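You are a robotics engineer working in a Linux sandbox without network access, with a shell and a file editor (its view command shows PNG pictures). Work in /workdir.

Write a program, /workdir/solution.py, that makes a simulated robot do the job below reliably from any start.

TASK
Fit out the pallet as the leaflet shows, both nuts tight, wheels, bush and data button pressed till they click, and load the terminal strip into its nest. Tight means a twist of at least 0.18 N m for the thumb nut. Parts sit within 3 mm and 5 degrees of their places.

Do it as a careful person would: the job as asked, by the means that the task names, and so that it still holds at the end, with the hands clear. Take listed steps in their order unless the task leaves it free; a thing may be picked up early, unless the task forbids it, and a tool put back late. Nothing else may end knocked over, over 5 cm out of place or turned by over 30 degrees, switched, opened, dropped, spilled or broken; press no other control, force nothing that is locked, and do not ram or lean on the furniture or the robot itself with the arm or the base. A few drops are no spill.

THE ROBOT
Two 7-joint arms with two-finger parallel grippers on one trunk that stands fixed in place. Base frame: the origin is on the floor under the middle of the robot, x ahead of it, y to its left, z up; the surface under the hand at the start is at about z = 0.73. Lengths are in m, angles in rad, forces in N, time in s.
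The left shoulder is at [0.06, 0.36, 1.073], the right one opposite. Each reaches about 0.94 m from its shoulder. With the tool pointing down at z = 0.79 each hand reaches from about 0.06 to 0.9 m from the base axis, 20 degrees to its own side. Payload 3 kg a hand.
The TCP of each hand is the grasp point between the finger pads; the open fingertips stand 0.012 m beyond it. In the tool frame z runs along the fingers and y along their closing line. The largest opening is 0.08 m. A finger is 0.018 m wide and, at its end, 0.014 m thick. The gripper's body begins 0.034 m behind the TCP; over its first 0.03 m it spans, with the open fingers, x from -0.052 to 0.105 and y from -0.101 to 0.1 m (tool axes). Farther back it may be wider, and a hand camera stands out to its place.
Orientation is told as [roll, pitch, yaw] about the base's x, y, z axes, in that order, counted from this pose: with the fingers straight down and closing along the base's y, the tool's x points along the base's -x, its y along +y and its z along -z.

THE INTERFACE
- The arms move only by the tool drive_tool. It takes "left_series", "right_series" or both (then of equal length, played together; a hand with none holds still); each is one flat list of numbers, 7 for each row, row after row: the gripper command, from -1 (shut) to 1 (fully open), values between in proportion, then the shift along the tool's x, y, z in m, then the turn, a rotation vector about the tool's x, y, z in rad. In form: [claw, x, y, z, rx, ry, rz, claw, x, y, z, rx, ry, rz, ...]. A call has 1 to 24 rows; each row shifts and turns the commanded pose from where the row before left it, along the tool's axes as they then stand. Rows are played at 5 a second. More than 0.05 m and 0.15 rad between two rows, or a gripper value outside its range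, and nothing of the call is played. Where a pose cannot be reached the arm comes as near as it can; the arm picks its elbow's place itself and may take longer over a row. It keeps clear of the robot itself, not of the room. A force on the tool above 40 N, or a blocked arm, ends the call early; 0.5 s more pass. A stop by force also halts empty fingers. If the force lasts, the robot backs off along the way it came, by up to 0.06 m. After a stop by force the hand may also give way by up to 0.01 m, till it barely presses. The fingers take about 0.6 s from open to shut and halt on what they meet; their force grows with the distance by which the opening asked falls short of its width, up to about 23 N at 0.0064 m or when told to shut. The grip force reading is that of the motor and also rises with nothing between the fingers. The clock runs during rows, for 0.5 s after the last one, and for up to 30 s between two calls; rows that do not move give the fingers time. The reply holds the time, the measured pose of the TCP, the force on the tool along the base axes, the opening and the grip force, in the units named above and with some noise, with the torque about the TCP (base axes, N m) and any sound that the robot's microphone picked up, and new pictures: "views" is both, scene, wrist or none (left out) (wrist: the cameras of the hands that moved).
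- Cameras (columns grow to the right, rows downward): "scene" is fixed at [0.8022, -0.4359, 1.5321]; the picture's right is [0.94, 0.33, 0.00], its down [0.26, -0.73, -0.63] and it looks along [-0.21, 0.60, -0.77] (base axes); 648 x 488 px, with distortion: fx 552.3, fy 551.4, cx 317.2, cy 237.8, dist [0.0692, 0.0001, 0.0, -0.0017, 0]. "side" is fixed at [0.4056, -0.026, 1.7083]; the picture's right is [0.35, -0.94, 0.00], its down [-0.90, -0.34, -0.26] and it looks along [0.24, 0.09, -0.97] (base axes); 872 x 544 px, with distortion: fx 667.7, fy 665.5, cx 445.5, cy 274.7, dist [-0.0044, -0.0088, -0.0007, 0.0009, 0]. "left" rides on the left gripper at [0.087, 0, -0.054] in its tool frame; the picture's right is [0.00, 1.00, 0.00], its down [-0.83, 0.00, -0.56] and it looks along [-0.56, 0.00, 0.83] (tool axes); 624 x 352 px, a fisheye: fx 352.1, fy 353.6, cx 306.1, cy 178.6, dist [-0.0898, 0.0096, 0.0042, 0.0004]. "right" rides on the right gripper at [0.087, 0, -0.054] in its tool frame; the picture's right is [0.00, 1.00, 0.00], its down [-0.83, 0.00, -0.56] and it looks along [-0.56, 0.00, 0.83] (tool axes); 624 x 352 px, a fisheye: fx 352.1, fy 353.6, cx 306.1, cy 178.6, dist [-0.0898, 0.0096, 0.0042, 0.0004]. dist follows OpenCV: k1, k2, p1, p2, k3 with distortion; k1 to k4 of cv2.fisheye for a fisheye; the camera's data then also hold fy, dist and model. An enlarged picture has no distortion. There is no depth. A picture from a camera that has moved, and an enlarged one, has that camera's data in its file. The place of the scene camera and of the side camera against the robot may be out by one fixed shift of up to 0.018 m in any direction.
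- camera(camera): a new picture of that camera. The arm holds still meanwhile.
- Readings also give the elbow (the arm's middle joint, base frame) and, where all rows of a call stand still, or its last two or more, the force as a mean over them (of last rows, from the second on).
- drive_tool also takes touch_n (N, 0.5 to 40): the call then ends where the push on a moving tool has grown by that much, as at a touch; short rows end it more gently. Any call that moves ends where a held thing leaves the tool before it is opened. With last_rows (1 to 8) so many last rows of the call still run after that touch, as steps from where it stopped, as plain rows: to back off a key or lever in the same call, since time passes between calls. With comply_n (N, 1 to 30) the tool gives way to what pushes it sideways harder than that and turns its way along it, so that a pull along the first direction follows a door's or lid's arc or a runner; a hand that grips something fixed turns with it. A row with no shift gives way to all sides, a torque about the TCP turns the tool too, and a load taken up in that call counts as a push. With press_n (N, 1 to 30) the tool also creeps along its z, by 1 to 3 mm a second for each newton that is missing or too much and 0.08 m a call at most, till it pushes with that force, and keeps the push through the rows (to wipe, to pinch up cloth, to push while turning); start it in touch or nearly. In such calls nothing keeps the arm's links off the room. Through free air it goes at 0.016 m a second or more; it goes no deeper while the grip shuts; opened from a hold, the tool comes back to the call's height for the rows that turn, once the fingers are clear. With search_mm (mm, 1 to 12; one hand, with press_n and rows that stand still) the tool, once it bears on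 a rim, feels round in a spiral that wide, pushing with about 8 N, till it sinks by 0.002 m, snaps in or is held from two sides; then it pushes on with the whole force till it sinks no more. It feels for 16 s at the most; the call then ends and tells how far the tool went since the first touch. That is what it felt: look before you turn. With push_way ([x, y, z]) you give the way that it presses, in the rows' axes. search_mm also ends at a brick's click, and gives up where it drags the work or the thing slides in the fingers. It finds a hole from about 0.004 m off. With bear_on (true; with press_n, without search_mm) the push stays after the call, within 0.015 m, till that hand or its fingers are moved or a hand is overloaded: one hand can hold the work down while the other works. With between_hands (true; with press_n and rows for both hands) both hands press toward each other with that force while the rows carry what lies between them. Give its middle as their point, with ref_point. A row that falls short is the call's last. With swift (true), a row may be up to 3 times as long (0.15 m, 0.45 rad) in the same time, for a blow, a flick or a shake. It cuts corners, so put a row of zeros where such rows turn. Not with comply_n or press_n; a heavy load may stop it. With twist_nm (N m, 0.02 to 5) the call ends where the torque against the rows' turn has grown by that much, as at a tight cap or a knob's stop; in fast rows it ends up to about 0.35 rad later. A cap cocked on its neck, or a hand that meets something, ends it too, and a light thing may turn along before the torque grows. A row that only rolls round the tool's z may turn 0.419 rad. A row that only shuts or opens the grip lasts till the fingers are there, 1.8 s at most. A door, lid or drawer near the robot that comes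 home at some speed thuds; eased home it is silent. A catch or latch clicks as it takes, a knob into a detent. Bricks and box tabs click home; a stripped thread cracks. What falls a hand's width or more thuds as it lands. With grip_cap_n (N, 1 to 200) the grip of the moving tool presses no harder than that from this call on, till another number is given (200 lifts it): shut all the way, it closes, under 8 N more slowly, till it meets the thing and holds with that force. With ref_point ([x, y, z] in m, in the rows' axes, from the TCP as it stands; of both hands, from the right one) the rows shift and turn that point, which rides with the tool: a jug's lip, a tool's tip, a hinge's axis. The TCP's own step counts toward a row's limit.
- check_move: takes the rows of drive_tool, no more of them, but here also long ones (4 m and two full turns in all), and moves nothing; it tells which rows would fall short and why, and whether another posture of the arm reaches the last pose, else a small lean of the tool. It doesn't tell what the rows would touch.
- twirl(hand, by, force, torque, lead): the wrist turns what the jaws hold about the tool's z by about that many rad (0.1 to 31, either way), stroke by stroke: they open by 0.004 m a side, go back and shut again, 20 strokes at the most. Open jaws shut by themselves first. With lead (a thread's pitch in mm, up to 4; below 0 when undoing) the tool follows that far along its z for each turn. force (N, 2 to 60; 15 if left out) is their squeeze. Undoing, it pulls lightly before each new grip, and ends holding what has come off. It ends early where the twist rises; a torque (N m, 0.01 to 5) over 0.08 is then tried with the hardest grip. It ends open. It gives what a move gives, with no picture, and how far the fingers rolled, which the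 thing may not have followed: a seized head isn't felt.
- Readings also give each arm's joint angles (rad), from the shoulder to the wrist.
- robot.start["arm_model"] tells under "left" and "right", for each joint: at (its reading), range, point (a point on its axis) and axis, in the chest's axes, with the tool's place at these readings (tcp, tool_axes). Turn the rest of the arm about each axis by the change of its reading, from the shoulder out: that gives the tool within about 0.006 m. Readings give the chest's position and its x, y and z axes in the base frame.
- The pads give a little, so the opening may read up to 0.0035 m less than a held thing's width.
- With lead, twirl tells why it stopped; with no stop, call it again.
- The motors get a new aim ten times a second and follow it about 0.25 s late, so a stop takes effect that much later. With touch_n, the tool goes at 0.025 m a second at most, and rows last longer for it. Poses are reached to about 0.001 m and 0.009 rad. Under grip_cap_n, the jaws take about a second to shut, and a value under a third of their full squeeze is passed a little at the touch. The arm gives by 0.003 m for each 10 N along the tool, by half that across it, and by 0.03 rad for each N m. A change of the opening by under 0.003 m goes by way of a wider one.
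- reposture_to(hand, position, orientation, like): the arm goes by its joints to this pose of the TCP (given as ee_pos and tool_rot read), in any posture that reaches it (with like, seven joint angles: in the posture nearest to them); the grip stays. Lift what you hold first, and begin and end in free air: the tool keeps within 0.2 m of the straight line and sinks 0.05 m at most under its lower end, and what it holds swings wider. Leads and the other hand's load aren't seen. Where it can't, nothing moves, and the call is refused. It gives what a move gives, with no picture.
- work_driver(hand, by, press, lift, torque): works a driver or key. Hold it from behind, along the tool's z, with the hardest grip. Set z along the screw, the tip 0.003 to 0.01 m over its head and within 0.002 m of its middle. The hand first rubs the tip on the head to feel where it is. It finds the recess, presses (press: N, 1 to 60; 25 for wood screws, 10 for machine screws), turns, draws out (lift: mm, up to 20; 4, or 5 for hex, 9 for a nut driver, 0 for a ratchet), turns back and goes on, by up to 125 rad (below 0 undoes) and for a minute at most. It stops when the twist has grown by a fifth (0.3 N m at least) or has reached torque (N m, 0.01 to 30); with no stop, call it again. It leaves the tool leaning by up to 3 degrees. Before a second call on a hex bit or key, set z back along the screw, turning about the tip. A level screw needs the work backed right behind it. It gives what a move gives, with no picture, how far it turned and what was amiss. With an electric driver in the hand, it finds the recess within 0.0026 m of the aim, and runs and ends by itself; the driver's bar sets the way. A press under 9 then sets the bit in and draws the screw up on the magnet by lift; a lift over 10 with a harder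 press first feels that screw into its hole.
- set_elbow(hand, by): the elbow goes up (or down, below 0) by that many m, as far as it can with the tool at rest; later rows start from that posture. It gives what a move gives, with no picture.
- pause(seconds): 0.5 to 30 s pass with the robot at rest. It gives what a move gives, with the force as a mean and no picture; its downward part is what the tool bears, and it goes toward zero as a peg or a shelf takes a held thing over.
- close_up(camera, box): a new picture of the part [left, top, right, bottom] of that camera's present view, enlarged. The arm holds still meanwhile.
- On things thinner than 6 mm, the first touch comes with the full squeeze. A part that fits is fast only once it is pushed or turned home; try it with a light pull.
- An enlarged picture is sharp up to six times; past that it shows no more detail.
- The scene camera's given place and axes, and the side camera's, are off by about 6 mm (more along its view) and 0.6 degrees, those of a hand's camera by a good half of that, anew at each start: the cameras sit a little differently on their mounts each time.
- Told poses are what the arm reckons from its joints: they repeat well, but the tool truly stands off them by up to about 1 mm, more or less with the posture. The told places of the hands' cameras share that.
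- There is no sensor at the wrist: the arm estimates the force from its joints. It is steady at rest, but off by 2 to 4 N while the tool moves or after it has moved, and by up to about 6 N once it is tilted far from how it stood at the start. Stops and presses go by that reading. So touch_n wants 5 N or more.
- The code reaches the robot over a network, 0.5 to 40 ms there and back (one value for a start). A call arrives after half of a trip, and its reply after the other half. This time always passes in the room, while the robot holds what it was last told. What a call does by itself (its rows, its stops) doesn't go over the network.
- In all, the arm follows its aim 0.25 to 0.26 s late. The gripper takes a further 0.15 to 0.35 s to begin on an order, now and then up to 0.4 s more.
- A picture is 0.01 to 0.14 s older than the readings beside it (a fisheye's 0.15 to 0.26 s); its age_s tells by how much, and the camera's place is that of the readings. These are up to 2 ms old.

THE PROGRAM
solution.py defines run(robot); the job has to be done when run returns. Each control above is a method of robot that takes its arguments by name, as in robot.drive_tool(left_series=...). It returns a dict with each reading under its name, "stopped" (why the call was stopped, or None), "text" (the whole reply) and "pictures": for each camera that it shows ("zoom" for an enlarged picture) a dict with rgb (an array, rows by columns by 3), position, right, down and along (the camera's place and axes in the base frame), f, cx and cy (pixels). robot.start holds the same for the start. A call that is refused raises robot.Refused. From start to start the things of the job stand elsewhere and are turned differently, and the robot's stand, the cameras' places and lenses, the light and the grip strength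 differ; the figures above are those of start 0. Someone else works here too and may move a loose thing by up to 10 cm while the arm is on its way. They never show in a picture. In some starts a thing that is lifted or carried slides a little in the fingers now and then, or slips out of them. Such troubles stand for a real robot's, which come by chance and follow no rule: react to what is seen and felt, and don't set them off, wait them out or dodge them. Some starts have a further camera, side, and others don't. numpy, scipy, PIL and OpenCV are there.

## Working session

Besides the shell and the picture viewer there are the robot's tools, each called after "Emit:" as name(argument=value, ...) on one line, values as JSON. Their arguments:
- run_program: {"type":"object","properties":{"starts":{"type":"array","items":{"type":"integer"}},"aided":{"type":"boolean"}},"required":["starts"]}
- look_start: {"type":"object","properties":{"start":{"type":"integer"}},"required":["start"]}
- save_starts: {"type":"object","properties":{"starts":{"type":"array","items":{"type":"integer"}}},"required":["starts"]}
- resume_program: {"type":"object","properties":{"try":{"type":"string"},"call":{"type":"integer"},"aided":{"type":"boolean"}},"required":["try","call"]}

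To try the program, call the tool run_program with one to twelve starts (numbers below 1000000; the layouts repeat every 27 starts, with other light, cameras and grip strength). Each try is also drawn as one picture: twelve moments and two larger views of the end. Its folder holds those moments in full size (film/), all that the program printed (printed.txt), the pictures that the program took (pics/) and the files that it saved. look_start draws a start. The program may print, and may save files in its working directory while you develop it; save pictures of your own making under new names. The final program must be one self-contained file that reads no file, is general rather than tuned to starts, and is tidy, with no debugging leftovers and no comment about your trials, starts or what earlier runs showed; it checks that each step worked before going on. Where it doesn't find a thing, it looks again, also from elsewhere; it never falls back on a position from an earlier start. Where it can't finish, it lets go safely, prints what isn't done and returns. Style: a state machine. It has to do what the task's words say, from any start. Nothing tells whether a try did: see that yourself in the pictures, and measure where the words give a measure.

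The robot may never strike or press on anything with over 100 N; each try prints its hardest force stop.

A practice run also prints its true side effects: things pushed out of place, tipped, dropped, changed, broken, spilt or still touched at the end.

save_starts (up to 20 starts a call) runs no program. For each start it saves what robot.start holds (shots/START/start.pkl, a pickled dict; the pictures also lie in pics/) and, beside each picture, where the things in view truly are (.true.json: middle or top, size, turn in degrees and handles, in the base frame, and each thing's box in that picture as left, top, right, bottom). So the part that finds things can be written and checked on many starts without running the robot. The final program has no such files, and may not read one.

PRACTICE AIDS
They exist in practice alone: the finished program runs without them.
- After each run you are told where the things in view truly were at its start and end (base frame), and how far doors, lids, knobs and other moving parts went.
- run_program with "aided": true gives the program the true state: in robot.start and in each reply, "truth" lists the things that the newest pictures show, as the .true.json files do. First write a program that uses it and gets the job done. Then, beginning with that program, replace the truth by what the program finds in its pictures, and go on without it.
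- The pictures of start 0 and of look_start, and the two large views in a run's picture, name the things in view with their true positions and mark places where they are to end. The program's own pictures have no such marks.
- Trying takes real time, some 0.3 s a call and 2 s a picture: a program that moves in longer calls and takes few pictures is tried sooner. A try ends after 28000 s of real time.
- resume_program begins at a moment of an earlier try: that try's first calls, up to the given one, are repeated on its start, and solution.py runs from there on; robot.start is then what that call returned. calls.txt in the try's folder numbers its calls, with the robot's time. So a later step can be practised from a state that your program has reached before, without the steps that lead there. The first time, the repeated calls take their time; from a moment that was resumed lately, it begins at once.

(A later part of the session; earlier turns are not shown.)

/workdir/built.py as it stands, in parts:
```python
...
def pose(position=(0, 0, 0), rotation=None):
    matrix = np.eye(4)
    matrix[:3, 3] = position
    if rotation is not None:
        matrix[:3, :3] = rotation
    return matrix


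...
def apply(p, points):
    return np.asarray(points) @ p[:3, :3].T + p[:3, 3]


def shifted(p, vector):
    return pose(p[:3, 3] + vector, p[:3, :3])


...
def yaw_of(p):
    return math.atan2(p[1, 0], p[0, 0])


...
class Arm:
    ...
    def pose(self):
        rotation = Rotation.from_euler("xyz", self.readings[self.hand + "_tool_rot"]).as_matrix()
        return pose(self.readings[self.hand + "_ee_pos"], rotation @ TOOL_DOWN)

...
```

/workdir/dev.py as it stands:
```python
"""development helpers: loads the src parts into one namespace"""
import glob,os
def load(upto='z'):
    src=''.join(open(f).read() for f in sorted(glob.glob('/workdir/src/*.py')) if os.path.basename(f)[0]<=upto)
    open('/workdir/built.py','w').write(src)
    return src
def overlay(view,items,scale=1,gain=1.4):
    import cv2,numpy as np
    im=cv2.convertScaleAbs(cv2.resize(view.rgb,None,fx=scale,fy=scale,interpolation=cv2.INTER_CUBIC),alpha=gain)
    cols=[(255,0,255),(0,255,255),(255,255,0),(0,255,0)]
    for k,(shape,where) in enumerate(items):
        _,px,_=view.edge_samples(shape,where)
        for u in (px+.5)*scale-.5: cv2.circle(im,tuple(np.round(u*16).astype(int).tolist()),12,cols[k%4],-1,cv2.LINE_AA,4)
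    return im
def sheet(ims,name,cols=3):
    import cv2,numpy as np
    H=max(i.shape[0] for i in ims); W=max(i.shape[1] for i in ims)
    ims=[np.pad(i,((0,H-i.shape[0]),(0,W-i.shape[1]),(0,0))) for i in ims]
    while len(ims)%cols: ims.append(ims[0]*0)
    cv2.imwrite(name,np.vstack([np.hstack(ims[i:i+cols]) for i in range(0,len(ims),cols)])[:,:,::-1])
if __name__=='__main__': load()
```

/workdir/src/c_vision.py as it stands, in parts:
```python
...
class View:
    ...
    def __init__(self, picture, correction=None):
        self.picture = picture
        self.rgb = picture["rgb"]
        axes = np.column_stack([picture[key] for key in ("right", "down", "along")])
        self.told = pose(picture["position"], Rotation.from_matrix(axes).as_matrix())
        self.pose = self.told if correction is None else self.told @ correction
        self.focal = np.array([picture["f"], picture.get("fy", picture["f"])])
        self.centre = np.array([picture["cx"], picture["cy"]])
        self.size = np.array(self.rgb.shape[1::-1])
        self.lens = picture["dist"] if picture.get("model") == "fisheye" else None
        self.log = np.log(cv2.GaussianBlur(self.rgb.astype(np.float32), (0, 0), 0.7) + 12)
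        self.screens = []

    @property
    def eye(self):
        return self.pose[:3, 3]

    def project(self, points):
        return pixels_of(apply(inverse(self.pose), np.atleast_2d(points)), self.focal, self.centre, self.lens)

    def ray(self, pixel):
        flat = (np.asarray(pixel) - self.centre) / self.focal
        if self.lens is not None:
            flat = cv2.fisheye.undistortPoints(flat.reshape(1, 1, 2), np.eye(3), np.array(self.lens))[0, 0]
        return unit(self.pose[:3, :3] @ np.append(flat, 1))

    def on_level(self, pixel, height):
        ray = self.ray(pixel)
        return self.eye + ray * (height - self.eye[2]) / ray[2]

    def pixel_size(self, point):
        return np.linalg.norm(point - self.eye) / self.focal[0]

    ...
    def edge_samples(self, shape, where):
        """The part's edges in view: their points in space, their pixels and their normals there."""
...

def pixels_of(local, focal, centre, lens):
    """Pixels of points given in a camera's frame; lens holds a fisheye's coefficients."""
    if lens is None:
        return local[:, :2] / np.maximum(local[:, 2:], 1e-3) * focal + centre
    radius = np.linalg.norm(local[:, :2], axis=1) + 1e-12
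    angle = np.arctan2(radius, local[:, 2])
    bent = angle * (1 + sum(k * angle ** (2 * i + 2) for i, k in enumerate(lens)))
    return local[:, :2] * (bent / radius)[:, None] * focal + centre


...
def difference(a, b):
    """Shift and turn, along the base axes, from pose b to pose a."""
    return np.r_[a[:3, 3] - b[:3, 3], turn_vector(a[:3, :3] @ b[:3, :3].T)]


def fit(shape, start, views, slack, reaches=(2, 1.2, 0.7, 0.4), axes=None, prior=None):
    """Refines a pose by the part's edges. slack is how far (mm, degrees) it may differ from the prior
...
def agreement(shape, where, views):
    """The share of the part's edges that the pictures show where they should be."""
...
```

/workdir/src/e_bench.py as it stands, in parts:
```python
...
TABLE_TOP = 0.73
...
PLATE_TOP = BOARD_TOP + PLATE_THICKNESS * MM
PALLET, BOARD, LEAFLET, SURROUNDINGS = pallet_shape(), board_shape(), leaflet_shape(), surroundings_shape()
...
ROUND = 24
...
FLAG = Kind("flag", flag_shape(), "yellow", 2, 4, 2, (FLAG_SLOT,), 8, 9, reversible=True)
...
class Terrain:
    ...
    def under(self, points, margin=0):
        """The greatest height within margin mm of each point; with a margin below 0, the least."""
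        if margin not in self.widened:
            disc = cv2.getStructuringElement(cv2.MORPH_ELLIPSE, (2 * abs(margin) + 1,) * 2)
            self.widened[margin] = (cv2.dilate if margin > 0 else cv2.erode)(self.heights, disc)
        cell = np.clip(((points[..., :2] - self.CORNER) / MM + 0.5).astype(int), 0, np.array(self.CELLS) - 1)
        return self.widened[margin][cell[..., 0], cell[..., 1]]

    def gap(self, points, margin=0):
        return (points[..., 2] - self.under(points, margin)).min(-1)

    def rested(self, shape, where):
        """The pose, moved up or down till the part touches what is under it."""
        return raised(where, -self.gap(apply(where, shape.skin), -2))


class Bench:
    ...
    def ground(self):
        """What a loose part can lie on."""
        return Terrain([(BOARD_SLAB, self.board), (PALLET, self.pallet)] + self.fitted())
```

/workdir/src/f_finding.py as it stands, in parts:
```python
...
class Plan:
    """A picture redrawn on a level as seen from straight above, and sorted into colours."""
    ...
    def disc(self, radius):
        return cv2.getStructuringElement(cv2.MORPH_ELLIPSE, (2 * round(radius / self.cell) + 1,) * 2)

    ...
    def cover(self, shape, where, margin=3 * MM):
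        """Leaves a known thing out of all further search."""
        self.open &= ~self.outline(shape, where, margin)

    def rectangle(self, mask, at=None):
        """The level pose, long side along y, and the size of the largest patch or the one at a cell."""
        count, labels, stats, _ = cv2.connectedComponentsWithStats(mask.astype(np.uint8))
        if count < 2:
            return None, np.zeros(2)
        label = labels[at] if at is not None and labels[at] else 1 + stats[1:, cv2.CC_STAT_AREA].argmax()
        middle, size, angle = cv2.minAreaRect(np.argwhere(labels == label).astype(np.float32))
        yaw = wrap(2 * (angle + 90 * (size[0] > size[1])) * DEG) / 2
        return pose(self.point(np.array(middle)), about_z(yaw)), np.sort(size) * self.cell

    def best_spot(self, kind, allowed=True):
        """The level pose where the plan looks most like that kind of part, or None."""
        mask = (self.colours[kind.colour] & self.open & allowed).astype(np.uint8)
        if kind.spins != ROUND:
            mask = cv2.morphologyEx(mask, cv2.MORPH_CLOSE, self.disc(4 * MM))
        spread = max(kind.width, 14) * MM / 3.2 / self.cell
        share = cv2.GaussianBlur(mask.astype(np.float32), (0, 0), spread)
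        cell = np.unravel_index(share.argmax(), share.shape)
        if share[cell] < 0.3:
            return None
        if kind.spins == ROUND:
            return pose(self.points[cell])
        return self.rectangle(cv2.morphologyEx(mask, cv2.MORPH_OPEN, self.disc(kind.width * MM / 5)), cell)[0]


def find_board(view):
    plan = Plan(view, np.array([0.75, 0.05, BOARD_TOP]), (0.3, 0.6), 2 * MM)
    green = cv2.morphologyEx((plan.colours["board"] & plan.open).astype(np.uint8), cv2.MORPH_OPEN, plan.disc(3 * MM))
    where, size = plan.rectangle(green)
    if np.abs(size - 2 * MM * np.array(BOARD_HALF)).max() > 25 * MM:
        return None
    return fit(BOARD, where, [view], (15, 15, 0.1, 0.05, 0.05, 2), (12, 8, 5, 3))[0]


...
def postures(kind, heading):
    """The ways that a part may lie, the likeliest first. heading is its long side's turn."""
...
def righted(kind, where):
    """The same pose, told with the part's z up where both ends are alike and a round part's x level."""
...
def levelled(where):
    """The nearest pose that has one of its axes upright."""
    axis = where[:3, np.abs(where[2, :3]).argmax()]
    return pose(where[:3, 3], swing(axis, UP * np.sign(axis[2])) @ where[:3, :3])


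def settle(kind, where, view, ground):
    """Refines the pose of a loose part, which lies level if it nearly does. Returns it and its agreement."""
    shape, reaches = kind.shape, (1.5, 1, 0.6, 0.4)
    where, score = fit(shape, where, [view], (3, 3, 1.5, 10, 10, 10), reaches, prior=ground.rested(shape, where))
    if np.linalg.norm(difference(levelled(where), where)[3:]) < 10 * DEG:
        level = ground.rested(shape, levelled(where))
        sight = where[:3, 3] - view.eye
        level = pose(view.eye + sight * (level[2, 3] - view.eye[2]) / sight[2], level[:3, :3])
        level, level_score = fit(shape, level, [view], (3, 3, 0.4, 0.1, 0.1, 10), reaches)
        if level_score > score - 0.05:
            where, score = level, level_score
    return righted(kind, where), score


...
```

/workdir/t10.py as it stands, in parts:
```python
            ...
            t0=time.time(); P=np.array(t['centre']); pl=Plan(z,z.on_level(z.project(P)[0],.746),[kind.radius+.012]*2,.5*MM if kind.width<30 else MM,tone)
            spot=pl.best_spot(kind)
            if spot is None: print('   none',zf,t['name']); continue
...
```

View /workdir/v/m.png

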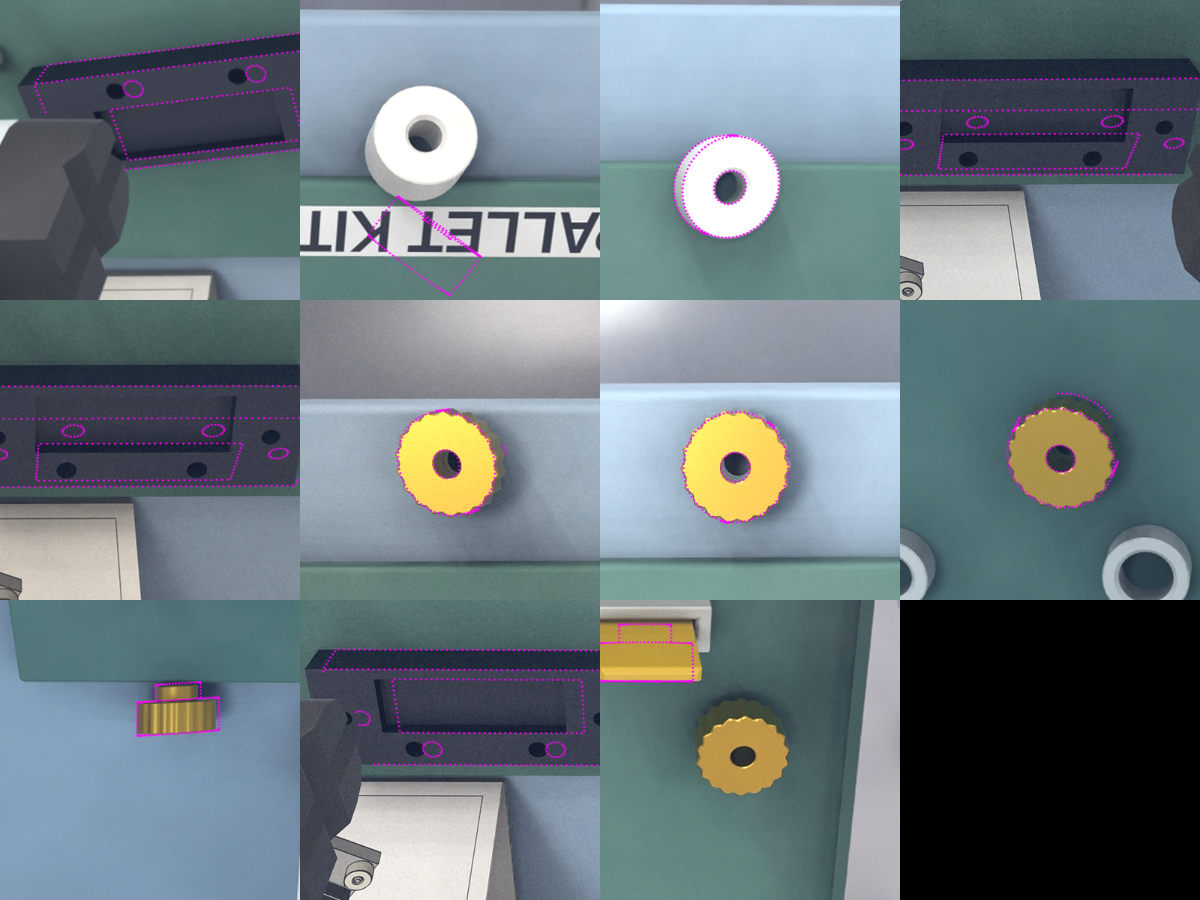

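```bash
cd /workdir; cat > ed.py <<'E'
def sub(f,a,b,n=1):
    f='/workdir/'+f; s=open(f).read(); assert a in s,(f,a); open(f,'w').write(s.replace(a,b) if n==0 else s.replace(a,b,n))
def cut(f,a,b,new):
    """replace from the start of a up to the start of b (None: the end)"""
    f='/workdir/'+f; s=open(f).read(); i=s.index(a); j=len(s) if b is None else s.index(b,i+1); open(f,'w').write(s[:i]+new+s[j:])
E
python - <<'E'
from ed import *
sub('src/c_vision.py','''        self.screens = []
''','''        self.screens = []
        self.edge_maps = {}
''')
sub('src/c_vision.py','''

def pixels_of(''','''
    def edge_map(self, blur):
        """For eight directions of an edge's normal, how clear such an edge is at each pixel."""
        if blur not in self.edge_maps:
            smooth = cv2.GaussianBlur(self.log, (0, 0), blur)
            across, down = (cv2.Sobel(smooth, cv2.CV_32F, *order, ksize=1) / 2 for order in ((1, 0), (0, 1)))
            slopes = [np.linalg.norm(across * math.cos(a) + down * math.sin(a), axis=2) for a in np.arange(8) * math.pi / 8]
            contrast = np.array(slopes) * math.hypot(blur, 1.1)
            self.edge_maps[blur] = contrast / (contrast + 0.06)
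        return self.edge_maps[blur]

    def best_shift(self, shape, where, reach):
        """The pose, moved across the line of sight by up to reach, where its edges show best."""
        _, pixels, normals = self.edge_samples(shape, where)
        size = self.pixel_size(where[:3, 3])
        step = max(1, round(0.5 * MM / size))
        steps = np.arange(-int(reach / size / step), int(reach / size / step) + 1) * step
        shifts = np.stack(np.meshgrid(steps, steps), -1).reshape(-1, 2)
        spots = np.clip(pixels[::2].round().astype(int) + shifts[:, None], 0, self.size - 1)
        directions = (np.arctan2(normals[::2, 1], normals[::2, 0]) * 8 / math.pi).round().astype(int) % 8
        best = shifts[self.edge_map(step)[directions, spots[..., 1], spots[..., 0]].sum(1).argmax()]
        origin = self.project(where[:3, 3])[0]
        return shifted(where, (self.ray(origin + best) - self.ray(origin)) * np.linalg.norm(where[:3, 3] - self.eye))


def pixels_of(''')
sub('src/e_bench.py','shape.skin), -2))','shape.skin), -3))')
cut('src/f_finding.py','def settle(',None,'''def lowered(shape, where, view, ground):
    """The pose, moved along the line of sight till the part lies on the ground."""
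    sight = (where[:3, 3] - view.eye) / (where[2, 3] - view.eye[2])
    shifts = np.outer(np.arange(TABLE_TOP, PLATE_TOP + 0.06, MM) - where[2, 3], sight)
    gaps = ground.gap(apply(where, shape.skin) + shifts[:, None], -3)
    first = np.argmax(gaps > 0)
    return shifted(where, shifts[first] - sight * min(gaps[first], MM))


def settle(kind, where, view, ground):
    """Refines the pose of a loose part, which lies level if it nearly does. Returns it and its agreement."""
    shape, reaches = kind.shape, (1.5, 1, 0.6, 0.4)
    where, score = fit(shape, where, [view], (3, 3, 1.5, 10, 10, 10), reaches, prior=lowered(shape, where, view, ground))
    on_flat = np.ptp(ground.under(apply(where, shape.skin), 2)) < 2 * MM
    if np.linalg.norm(difference(levelled(where), where)[3:]) < (25 if on_flat else 10) * DEG:
        level = lowered(shape, levelled(where), view, ground)
        level, level_score = fit(shape, level, [view], (3, 3, 0.4, 0.1, 0.1, 10), reaches)
        if level_score > score - (0.12 if on_flat else 0.05):
            where, score = level, level_score
    return righted(kind, where), score


def identify(kind, spot, view, ground):
    """How a part lies that the view shows near the spot: its pose and agreement."""
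    def merit(guess):
        where, score = guess
        return (score - 0.3) * math.sqrt(len(view.edge_samples(shape, where)[0])) * (1 + 0.08 * where[2, 2])

    shape, guesses = kind.shape, []
    for rotation in postures(kind, yaw_of(spot)):
        where = lowered(shape, pose(spot[:3, 3], rotation), view, ground)
        where = lowered(shape, view.best_shift(shape, where, 9 * MM), view, ground)
        reaches = (3, 2, 1, 0.6) if kind.width >= 30 else (1.5, 1, 0.6)
        guesses.append(fit(shape, where, [view], (4, 4, 1.5, 8, 8, 8), reaches))
    likeliest = sorted(guesses, key=merit, reverse=True)[:5]
    return max((settle(kind, where, view, ground) for where, _ in likeliest), key=merit)
''')
cut('src/f_finding.py','    def best_spot(','\n\ndef find_board','''    def best_spot(self, kind):
        """The level pose where the plan looks most like that kind of part, or None."""
        mask = (self.colours[kind.colour] & self.open).astype(np.uint8)
        if kind.spins == ROUND:
            radius = kind.width * MM / 2
            inner, outer, hole = self.disc(0.8 * radius), self.disc(1.5 * radius), self.disc(0.4 * radius)
            inner, rim, hole = (np.pad(part, (len(outer) - len(part)) // 2) for part in (inner, self.disc(1.15 * radius), hole))
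            kernel = (inner - hole) / (inner - hole).sum() - (outer - rim) / (outer - rim).sum() * 0.8
            share = cv2.GaussianBlur(cv2.filter2D(mask.astype(np.float32), -1, kernel), (0, 0), 1.5 * MM / self.cell)
            return pose(self.points.reshape(-1, 3)[share.argmax()]) if share.max() > 0.42 else None
        mask = cv2.morphologyEx(mask, cv2.MORPH_CLOSE, self.disc(4 * MM))
        return self.rectangle(cv2.morphologyEx(mask, cv2.MORPH_OPEN, self.disc(max(kind.width, 10) * MM / 3)))[0]
''')
sub('src/f_finding.py','''    def rectangle(self, mask, at=None):
        """The level pose, long side along y, and the size of the largest patch or the one at a cell."""''','''    def rectangle(self, mask):
        """The level pose, long side along y, and the size of the largest patch."""''')
sub('src/f_finding.py','label = labels[at] if at is not None and labels[at] else 1 +','label = 1 +')
sub('t10.py',"spot=pl.best_spot(kind)","pl=Plan(v,z.on_level(z.project(P)[0],.746),[kind.radius+.025]*2,MM,tone); pl.cover(FLAG.shape,pose((c,y0-.14,.757)),.004); pl.cover(PALLET,b.pallet); spot=pl.best_spot(kind)")
E
python t10.py | grep -v corr
```

```text
       013 wheel [-0.7  1.1  0.6] tilt 32/33 sc 0.94 0.8s
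       028 bush [-3.4 -0.4 -0. ] tilt 90/90 sc 0.62 0.9s
   BAD 004 nest [-5.4 10.1 -1. ] tilt 0/0 sc 0.52 0.8s
       007 wheel [-3.8  0.2 -0.5] tilt 33/31 sc 0.93 0.9s
       004 nest [-1.1 -2.3  0.3] tilt 6/6 sc 0.93 0.9s
       012 wheel [-1.1 -0.8  2.3] tilt 30/30 sc 0.98 0.9s
       004 nest [-0.5 -0.4 -1.7] tilt 7/7 sc 0.89 0.7s
   BAD 033 wheel [ 0.  -2.5  0.1] tilt 0/0 sc 0.92 0.9s
   BAD 034 thumb nut [ 0.4 -2.6  0.4] tilt 21/20 sc 0.98 0.9s
       013 wheel [-0.2 -1.   0.5] tilt 36/37 sc 0.97 0.9s
       014 thumb nut [ 0.3 -0.8 -1.1] tilt 56/55 sc 0.97 0.9s
   BAD 013 thumb nut [-1.4  0.5  0.1] tilt 6/0 sc 0.92 0.9s
       033 wheel [ 0.6  0.9 -0.9] tilt 31/32 sc 0.99 0.8s
       034 bush [-0.1  1.9 -0.1] tilt 90/90 sc 0.71 0.9s
       005 wheel [-3.2 -1.7  0.8] tilt 41/39 sc 0.95 0.8s
       006 wheel [-0.3  1.3  0.9] tilt 35/36 sc 0.94 0.8s
       014 wheel [-0.2  1.   0.4] tilt 32/33 sc 0.98 0.8s
   BAD 034 thumb nut [-15.2   4.    9.4] tilt 55/54 sc 0.74 0.9s
   BAD 004 nest [-0.   6.1 -0.3] tilt 0/0 sc 0.63 0.7s
       033 thumb nut [2.6 1.3 0.2] tilt 20/19 sc 0.97 0.8s
```

View /workdir/v/m.png

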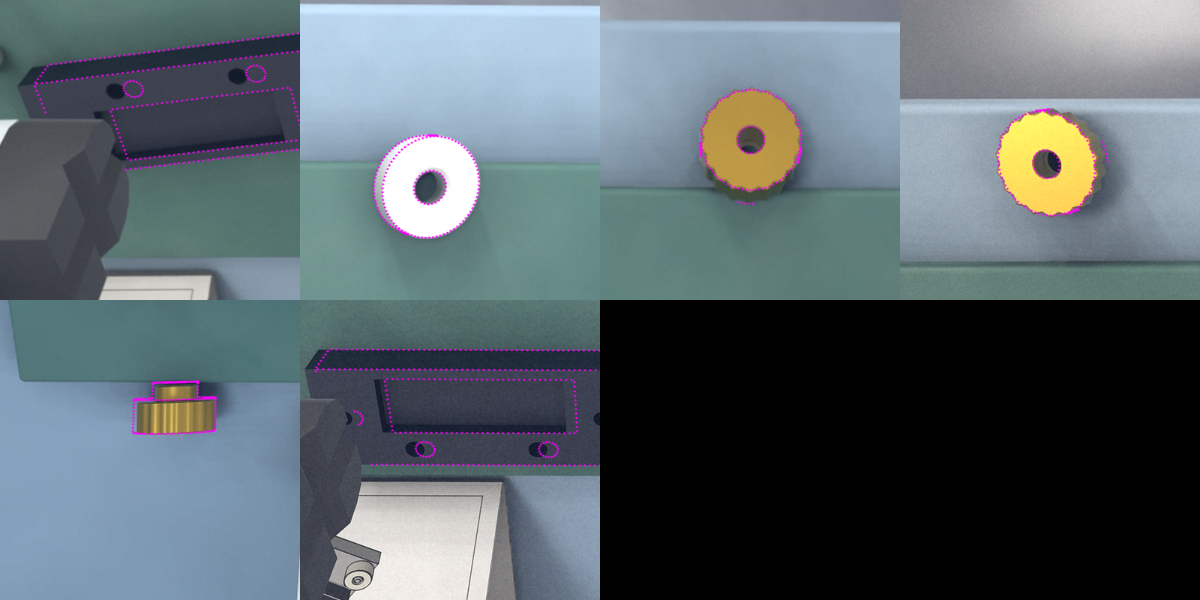

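```bash
cd /workdir; cat runs/019_start0/solution.py; cut -c1-230 runs/019_start0/printed.txt | head -40; cat runs/017_start4/solution.py; cut -c1-260 runs/017_start4/printed.txt | head -20
```

```text
import sys; sys.path.insert(0,'/workdir')
from xl import *
def run(robot):
    L,R=arms(robot); L.grip=-1
    def nut():
        L.send([[L.grip,0,0,0,0,0,0]],views='wrist'); print('      nut',[(t['yaw'],t['centre']) for t in L.last['truth'] if 'nut' in t['name'] and t['centre'][2]>0.77])
    def short(tag): print(tag,'yaw %.1f'%(L.last['left_tool_rot'][2]/DEG),'Tz',L.last['left_ft_torque'][2],L.last['stopped'] and L.last['stopped'][:40],L.last.get('heard'))
    nut()
    for tw,step in ((0.25,0.03),(0.3,0.03),(0.35,0.03),(0.45,0.03),(0.45,0.1),(0.6,0.1)):
        L.send([[-1,0,0,0,0,0,step]]*int(0.4/step),twist_nm=tw); short('tw %.2f %.2f'%(tw,step)); nut()
    L.jaw(0.031); L.send([[L.grip,0,0,0,0,0,-0.3]]*6); L.jaw(0)
    L.call('twirl',hand='left',by=1.5,lead=1.0,force=25,torque=0.35); L.say('twirl'); L.grip=L.opening/0.04-1; nut(); L.jaw(0)
    for tw in (0.1,0.14,0.18,0.22,0.26,0.3,0.35):
        r=L.send([[-1,0,0,0,0,0,-0.02]]*8,twist_nm=tw); short('back %.2f'%tw); nut()
        if not r['stopped']: break
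    for i in range(12):
        L.send([[-1,0,0,0,0,0,0.02]]); short('fwd')
    nut()
      nut [(94.0, [0.742, 0.072, 0.781])]
tw 0.25 0.03 yaw -67.1 Tz 0.03 None None
      nut [(94.0, [0.742, 0.072, 0.781])]
tw 0.30 0.03 yaw -75.1 Tz -0.02 stopped in row 6 (left hand): the torque None
      nut [(94.0, [0.742, 0.072, 0.781])]
tw 0.35 0.03 yaw -97.5 Tz 0.05 None None
      nut [(93.0, [0.742, 0.072, 0.781])]
tw 0.45 0.03 yaw -119.4 Tz 0.08 None None
      nut [(92.0, [0.742, 0.072, 0.781])]
tw 0.45 0.10 yaw -142.5 Tz 0.23 None None
      nut [(92.0, [0.742, 0.072, 0.781])]
tw 0.60 0.10 yaw -165.3 Tz 0.13 None None
      nut [(92.0, [0.742, 0.072, 0.781])]
[17] twirl [742.1  71.2 789.6] [  -0.11    0.   -148.28] F [-0.6  0.9  1.4] T [ 0.09 -0.11 -0.04] op 39.3 gf 0.0 fingers rolled: 1.501|strokes: 2
      nut [(91.0, [0.742, 0.072, 0.781])]
back 0.10 yaw -147.9 Tz 0.16 stopped in row 2 (left hand): the torque None
      nut [(91.0, [0.742, 0.072, 0.781])]
back 0.14 yaw -145.9 Tz 0.14 stopped in row 3 (left hand): the torque None
      nut [(91.0, [0.742, 0.072, 0.781])]
back 0.18 yaw -144.0 Tz 0.2 stopped in row 3 (left hand): the torque None
      nut [(91.0, [0.742, 0.072, 0.781])]
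back 0.22 yaw -135.4 Tz -0.04 None None
      nut [(92.0, [0.742, 0.072, 0.781])]
fwd yaw -135.9 Tz 0.07 None None
fwd yaw -137.0 Tz 0.19 None None
fwd yaw -138.2 Tz 0.23 None None
fwd yaw -139.4 Tz 0.32 None None
fwd yaw -140.5 Tz 0.2 None None
fwd yaw -141.6 Tz 0.28 None None
fwd yaw -142.9 Tz 0.15 None None
fwd yaw -144.2 Tz 0.22 None None
fwd yaw -145.0 Tz 0.2 None None
fwd yaw -146.3 Tz 0.17 None None
fwd yaw -147.8 Tz 0.13 None None
fwd yaw -148.6 Tz 0.16 None None
      nut [(90.0, [0.742, 0.072, 0.781])]
import sys; sys.path.insert(0,'/workdir')
from xl import *
def run(robot):
    L,R=arms(robot)
    f=[t for t in robot.start['truth'] if 'flag' in t['name']][0]['centre']; c,y0=f[0],f[1]+0.14
    P=np.array([c+0.04,y0,0.757]); key=(round(c*100),round(y0*100)); print(key)
    def both(d,n,still=0):
        d=np.array(d)/n
        L.sh['last']=robot.drive_tool(left_series=[-1,*(L.aim[:3,:3].T@d),0,0,0]*n+[-1,0,0,0,0,0,0]*still,right_series=[-1,*(R.aim[:3,:3].T@d),0,0,0]*n+[-1,0,0,0,0,0,0]*still); L.say('L'); R.say('R',0)
        L.aim=shifted(L.aim,n*d); R.aim=shifted(R.aim,n*d)
    R.go(tp([0.5,-0.4,1.0]))
    L.jaw(0.024); R.jaw(0.024); lean=20 if c>0.77 else 0
    gl=tp(P+[-0.054,0.069,0.0175],-90,lean); gr=tp(P+[-0.054,-0.069,0.0175],90,lean)
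    L.go(raised(gl,0.08),gl); R.go(raised(gr,0.08),gr); R.say('at'); print(R.last['right_joint angles']); L.jaw(0); R.jaw(0); L.say('shut'); R.say('shut')
    both([0,0,0.005],3,2); L.truth('plate','board')
    both([-0.05,0,0],12,2); L.truth('plate','board')
    both([0,0,-0.005],3,2)
    L.release(); R.release(); L.truth('plate','board')
(80, 6)
[5] at [785.7  -8.8 774.2] [  0.11 -20.17  90.01] F [1.4 0.6 0.8] T [-0.09  0.02  0.04] op 23.9 gf 0.0 
[0.257, 1.239, 0.26, 0.93, 0.115, 0.873, -1.312]
[7] shut [786.  129.1 774.7] [  0.   -20.11 -90.01] F [ 1.  -0.9 -0.1] T [-0.1  -0.02  0.08] op 7.8 gf 34.2 
[7] shut [785.4  -8.9 774.4] [  0.11 -20.17  90.01] F [1.2 1.9 1.7] T [-0.29  0.21  0.02] op 7.8 gf 34.1 
[7] L [785.7 128.9 776.8] [ -0.4  -20.11 -89.9 ] F [ 0.5  0.1 -8.4] T [-0.21  0.09  0.  ] op 8.0 gf 34.0 
[7] R [785.3  -8.8 776.6] [  0.57 -20.23  89.9 ] F [ 0.4  0.6 -7.5] T [-0.24  0.18  0.  ] op 7.8 gf 34.2 
   T pallet kit board [0.8, 0.06, 0.741] -90.0 0 [0.73, 0.752] [0.62, 0.26, 0.022] {}
   T pallet plate [0.84, 0.06, 0.765] -90.0 1 [0.74, 0.79] [0.162, 0.132, 0.047] {}
[8] L [736.4 129.1 777.4] [ -0.23 -20.11 -89.9 ] F [ 2.3  0.4 -7.9] T [-0.1   0.14  0.02] op 8.0 gf 33.7 
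[8] R [735.9  -8.9 777. ] [  0.4  -20.17  89.9 ] F [ 3.3 -1.1 -8.7] T [0.08 0.3  0.13] op 8.0 gf 33.9 
   T pallet plate [0.79, 0.06, 0.765] -90.0 1 [0.74, 0.789] [0.162, 0.132, 0.047] {}
   T pallet kit board [0.8, 0.06, 0.741] -90.0 0 [0.73, 0.752] [0.62, 0.26, 0.022] {}
[9] L [735.7 129.1 775.4] [  0.   -20.11 -89.95] F [-1.3  2.3 -0.6] T [-0.15  0.   -0.02] op 7.8 gf 33.7 
[9] R [735.2  -8.8 775.1] [  0.11 -20.17  90.01] F [ 1.8 -0.5 -2.5] T [-0.21  0.3   0.13] op 7.8 gf 34.3 
   T pallet plate [0.79, 0.06, 0.763] -90.0 0 [0.74, 0.787] [0.162, 0.132, 0.047] {}
   T pallet kit board [0.8, 0.06, 0.741] -90.0 0 [0.73, 0.752] [0.62, 0.26, 0.022] {}
```

```bash
cd /workdir; cat runs/018_start0/solution.py; cut -c1-200 runs/018_start0/printed.txt | head -50
```

```text
import sys; sys.path.insert(0,'/workdir')
from xl import *
def run(robot):
    L,R=arms(robot); P=np.array([0.742,0.01,0.757])
    L.jaw(0.04,3); L.aim=L.pose
    L.pick(tp([0.554,-0.008,0.750],0),0.026,0.1)
    t=tp(P+[0,0.062,0.030+0.020],20)
    L.go(raised(t,0.04),raised(t,0.004),still=3); L.go(raised(t,-0.02),step=0.003,touch_n=6); L.say('nut on'); L.truth('nut')
    a=np.pi; n=8; t0=L.last['time_s']
    for k in range(18):
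        shut=[[-1,0,0,0,0,0,0]]*(1 if k else 0)
        r=L.send(shut+[[-1,0,0,0.0005/n,0,0,a/n]]*n,twist_nm=0.3); L.say('turned %.1f'%(r['time_s']-t0))
        if r['stopped']: break
        w=0.031/0.04-1
        L.send([[w,0,0,0,0,0,0]]+[[w,0,0,0,0,0,-a/n]]*n)
    L.jaw(0,4); L.say('still'); L.truth('nut','plate')
    for i in range(14):
        L.send([[-1,0,0,0,0,0,0.04 if i<8 else 0.12]]+[[-1,0,0,0,0,0,0]]*3); L.say('more')
        if i%4==3: L.truth('nut','plate')
    L.truth('nut','plate')
[3] shut [554.1  -7.6 748.5] [ 0.   -0.11 -0.11] F [-1.   0.   1.4] T [ 0.06 -0.09  0.1 ] op 24.8 gf 23.7 
[6] nut on [742.7  71.5 799. ] [-0.11  0.   19.82] F [-1.   0.1  1.9] T [ 0.02 -0.3  -0.03] op 24.7 gf 23.5 stopped in row 6 (left hand): the force on the tool changed by as much as was asked; the com
   T thumb nut [0.66, -0.153, 0.747] 77.0 0 [0.74, 0.755] [0.026, 0.026, 0.015] {}
   T thumb nut [0.742, 0.072, 0.787] 123.0 0 [0.78, 0.795] [0.026, 0.026, 0.015] {}
[8] turned 2.2 [742.5  71.5 798.6] [  -0.11    0.   -159.28] F [-1.7  0.3  1.2] T [ 0.01 -0.17  0.05] op 24.7 gf 22.6 
[10] turned 8.0 [742.4  71.5 797.8] [  -0.23    0.11 -160.31] F [-2.   0.8  4.1] T [ 0.06 -0.09  0.04] op 24.7 gf 22.9 
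[12] turned 13.5 [742.5  71.4 797.1] [  -0.17    0.23 -160.08] F [-0.3  1.3  3.8] T [-0.04  0.03  0.06] op 24.7 gf 22.8 
[14] turned 19.0 [742.7  71.5 796.6] [  -0.11    0.23 -160.31] F [2.5 1.  1.6] T [-0.02 -0.16 -0.01] op 24.7 gf 23.1 
[16] turned 24.7 [742.4  71.2 795.8] [  -0.23    0.11 -160.2 ] F [-2.3  1.5  4.4] T [ 0.01 -0.2   0.05] op 24.7 gf 22.6 
[18] turned 30.2 [742.4  71.2 794.9] [  -0.17    0.23 -160.2 ] F [-1.1  2.2  4.4] T [-0.01 -0.13 -0.09] op 24.7 gf 22.7 
[20] turned 35.7 [742.2  71.2 794.1] [  -0.11    0.11 -160.2 ] F [-1.9  0.6  3.6] T [ 0.05 -0.28  0.04] op 24.7 gf 22.6 
[22] turned 41.1 [742.5  71.4 793. ] [  -0.17    0.23 -160.2 ] F [-0.8  2.1  1.9] T [-0.15 -0.19 -0.11] op 24.7 gf 23.2 
[24] turned 46.6 [742.9  71.6 792.5] [  -0.29    0.23 -160.31] F [-1.3  0.7  4.5] T [ 0.02 -0.16  0.06] op 24.7 gf 23.2 
[26] turned 52.1 [742.4  71.5 791.7] [  -0.23    0.11 -160.2 ] F [-2.   1.   3.9] T [ 0.17 -0.13  0.04] op 24.7 gf 23.1 
[28] turned 57.6 [741.8  71.2 791.3] [  -0.11   -0.11 -160.6 ] F [-3.2  0.4  4.8] T [-0.05 -0.05  0.08] op 24.7 gf 23.3 
[30] turned 63.0 [742.6  71.6 789.6] [  -0.11    0.29 -160.43] F [-0.7  2.2  0.6] T [-0.06 -0.22 -0.03] op 24.7 gf 23.3 
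[32] turned 67.9 [742.3  71.5 789.3] [  0.11   0.11 -44.81] F [-3.5  1.1  1.3] T [-0.18 -0.32  0.01] op 25.0 gf 22.4 stopped in row 5 (left hand): the torque grew by the amount asked; the commanded po
[33] still [742.3  71.5 789.3] [  0.11   0.11 -44.69] F [-3.5  1.2  1.3] T [-0.06 -0.4   0.19] op 24.8 gf 23.2 
   T thumb nut [0.66, -0.153, 0.747] 77.0 0 [0.74, 0.755] [0.026, 0.026, 0.015] {}
   T thumb nut [0.742, 0.072, 0.781] 94.0 0 [0.774, 0.789] [0.026, 0.026, 0.015] {}
   T pallet plate [0.742, 0.01, 0.763] -90.0 0 [0.74, 0.787] [0.162, 0.132, 0.047] {}
[35] more [742.3  71.5 789.4] [  0.     0.11 -46.93] F [-3.5  1.2  2.3] T [ 0.05 -0.34  0.14] op 25.0 gf 23.6 
[36] more [742.3  71.5 789.4] [  0.    0.  -49.1] F [ 0.5 -0.2  0.9] T [ 0.09 -0.18  0.16] op 25.1 gf 22.9 
[37] more [742.3  71.5 789.4] [  0.     0.   -51.39] F [-1.6  0.3  2.3] T [ 0.13 -0.31  0.12] op 25.2 gf 23.4 
[38] more [742.4  71.5 789.4] [  0.     0.   -53.69] F [-3.1  0.8  2.7] T [ 0.06 -0.28 -0.05] op 25.2 gf 23.1 
   T thumb nut [0.66, -0.153, 0.747] 77.0 0 [0.74, 0.755] [0.026, 0.026, 0.015] {}
   T thumb nut [0.742, 0.072, 0.781] 94.0 0 [0.774, 0.789] [0.026, 0.026, 0.015] {}
   T pallet plate [0.742, 0.01, 0.763] -90.0 0 [0.74, 0.787] [0.162, 0.132, 0.047] {}
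[40] more [742.4  71.5 789.5] [  0.     0.   -55.98] F [-1.3  0.1  1.7] T [ 0.01 -0.1   0.02] op 25.2 gf 23.2 
[41] more [742.4  71.5 789.5] [  0.     0.   -58.44] F [0.5 0.4 1.8] T [-0.08 -0.26  0.12] op 25.2 gf 22.6 
[42] more [742.4  71.4 789.5] [  0.     0.   -60.91] F [-0.9  0.7  1.6] T [ 0.   -0.27  0.03] op 25.2 gf 22.7 
[43] more [742.4  71.4 789.5] [  0.     0.   -63.03] F [-1.6  0.9  0.9] T [-0.03 -0.37 -0.06] op 25.1 gf 23.0 
   T thumb nut [0.66, -0.153, 0.747] 77.0 0 [0.74, 0.755] [0.026, 0.026, 0.015] {}
   T thumb nut [0.742, 0.072, 0.781] 94.0 0 [0.774, 0.789] [0.026, 0.026, 0.015] {}
   T pallet plate [0.742, 0.01, 0.763] -90.0 0 [0.74, 0.787] [0.162, 0.132, 0.047] {}
[45] more [742.4  71.4 789.5] [  0.     0.   -69.79] F [-2.1  0.2  1.7] T [ 0.08 -0.37  0.04] op 24.7 gf 22.7 
[46] more [742.4  71.4 789.5] [  0.    0.  -76.6] F [-3.1  0.2  1.4] T [ 0.01 -0.39  0.12] op 25.0 gf 23.0 
[47] more [742.5  71.4 789.6] [  0.     0.   -83.71] F [-0.4 -1.2  0.3] T [ 0.08 -0.35  0.19] op 25.2 gf 23.0 
[48] more [742.5  71.3 789.6] [  0.     0.11 -90.58] F [-2.4  0.9  3. ] T [ 0.11 -0.25 -0.12] op 25.2 gf 23.5 
   T thumb nut [0.66, -0.153, 0.747] 77.0 0 [0.74, 0.755] [0.026, 0.026, 0.015] {}
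   T thumb nut [0.742, 0.072, 0.781] 93.0 0 [0.774, 0.789] [0.026, 0.026, 0.015] {}
   T pallet plate [0.742, 0.01, 0.763] -90.0 0 [0.74, 0.787] [0.162, 0.132, 0.047] {}
[50] more [742.5  71.6 789.6] [  0.     0.11 -97.63] F [ 0.  -1.1  1.9] T [ 0.11 -0.3  -0.09] op 24.8 gf 23.0 
[51] more [742.6  71.8 789.7] [   0.      0.17 -103.99] F [0.  0.3 1.9] T [ 0.01 -0.31  0.19] op 24.7 gf 23.3 
   T thumb nut [0.66, -0.153, 0.747] 77.0 0 [0.74, 0.755] [0.026, 0.026, 0.015] {}
   T thumb nut [0.742, 0.072, 0.781] 93.0 0 [0.774, 0.789] [0.026, 0.026, 0.015] {}
   T pallet plate [0.742, 0.01, 0.763] -90.0 0 [0.74, 0.787] [0.162, 0.132, 0.047] {}
```

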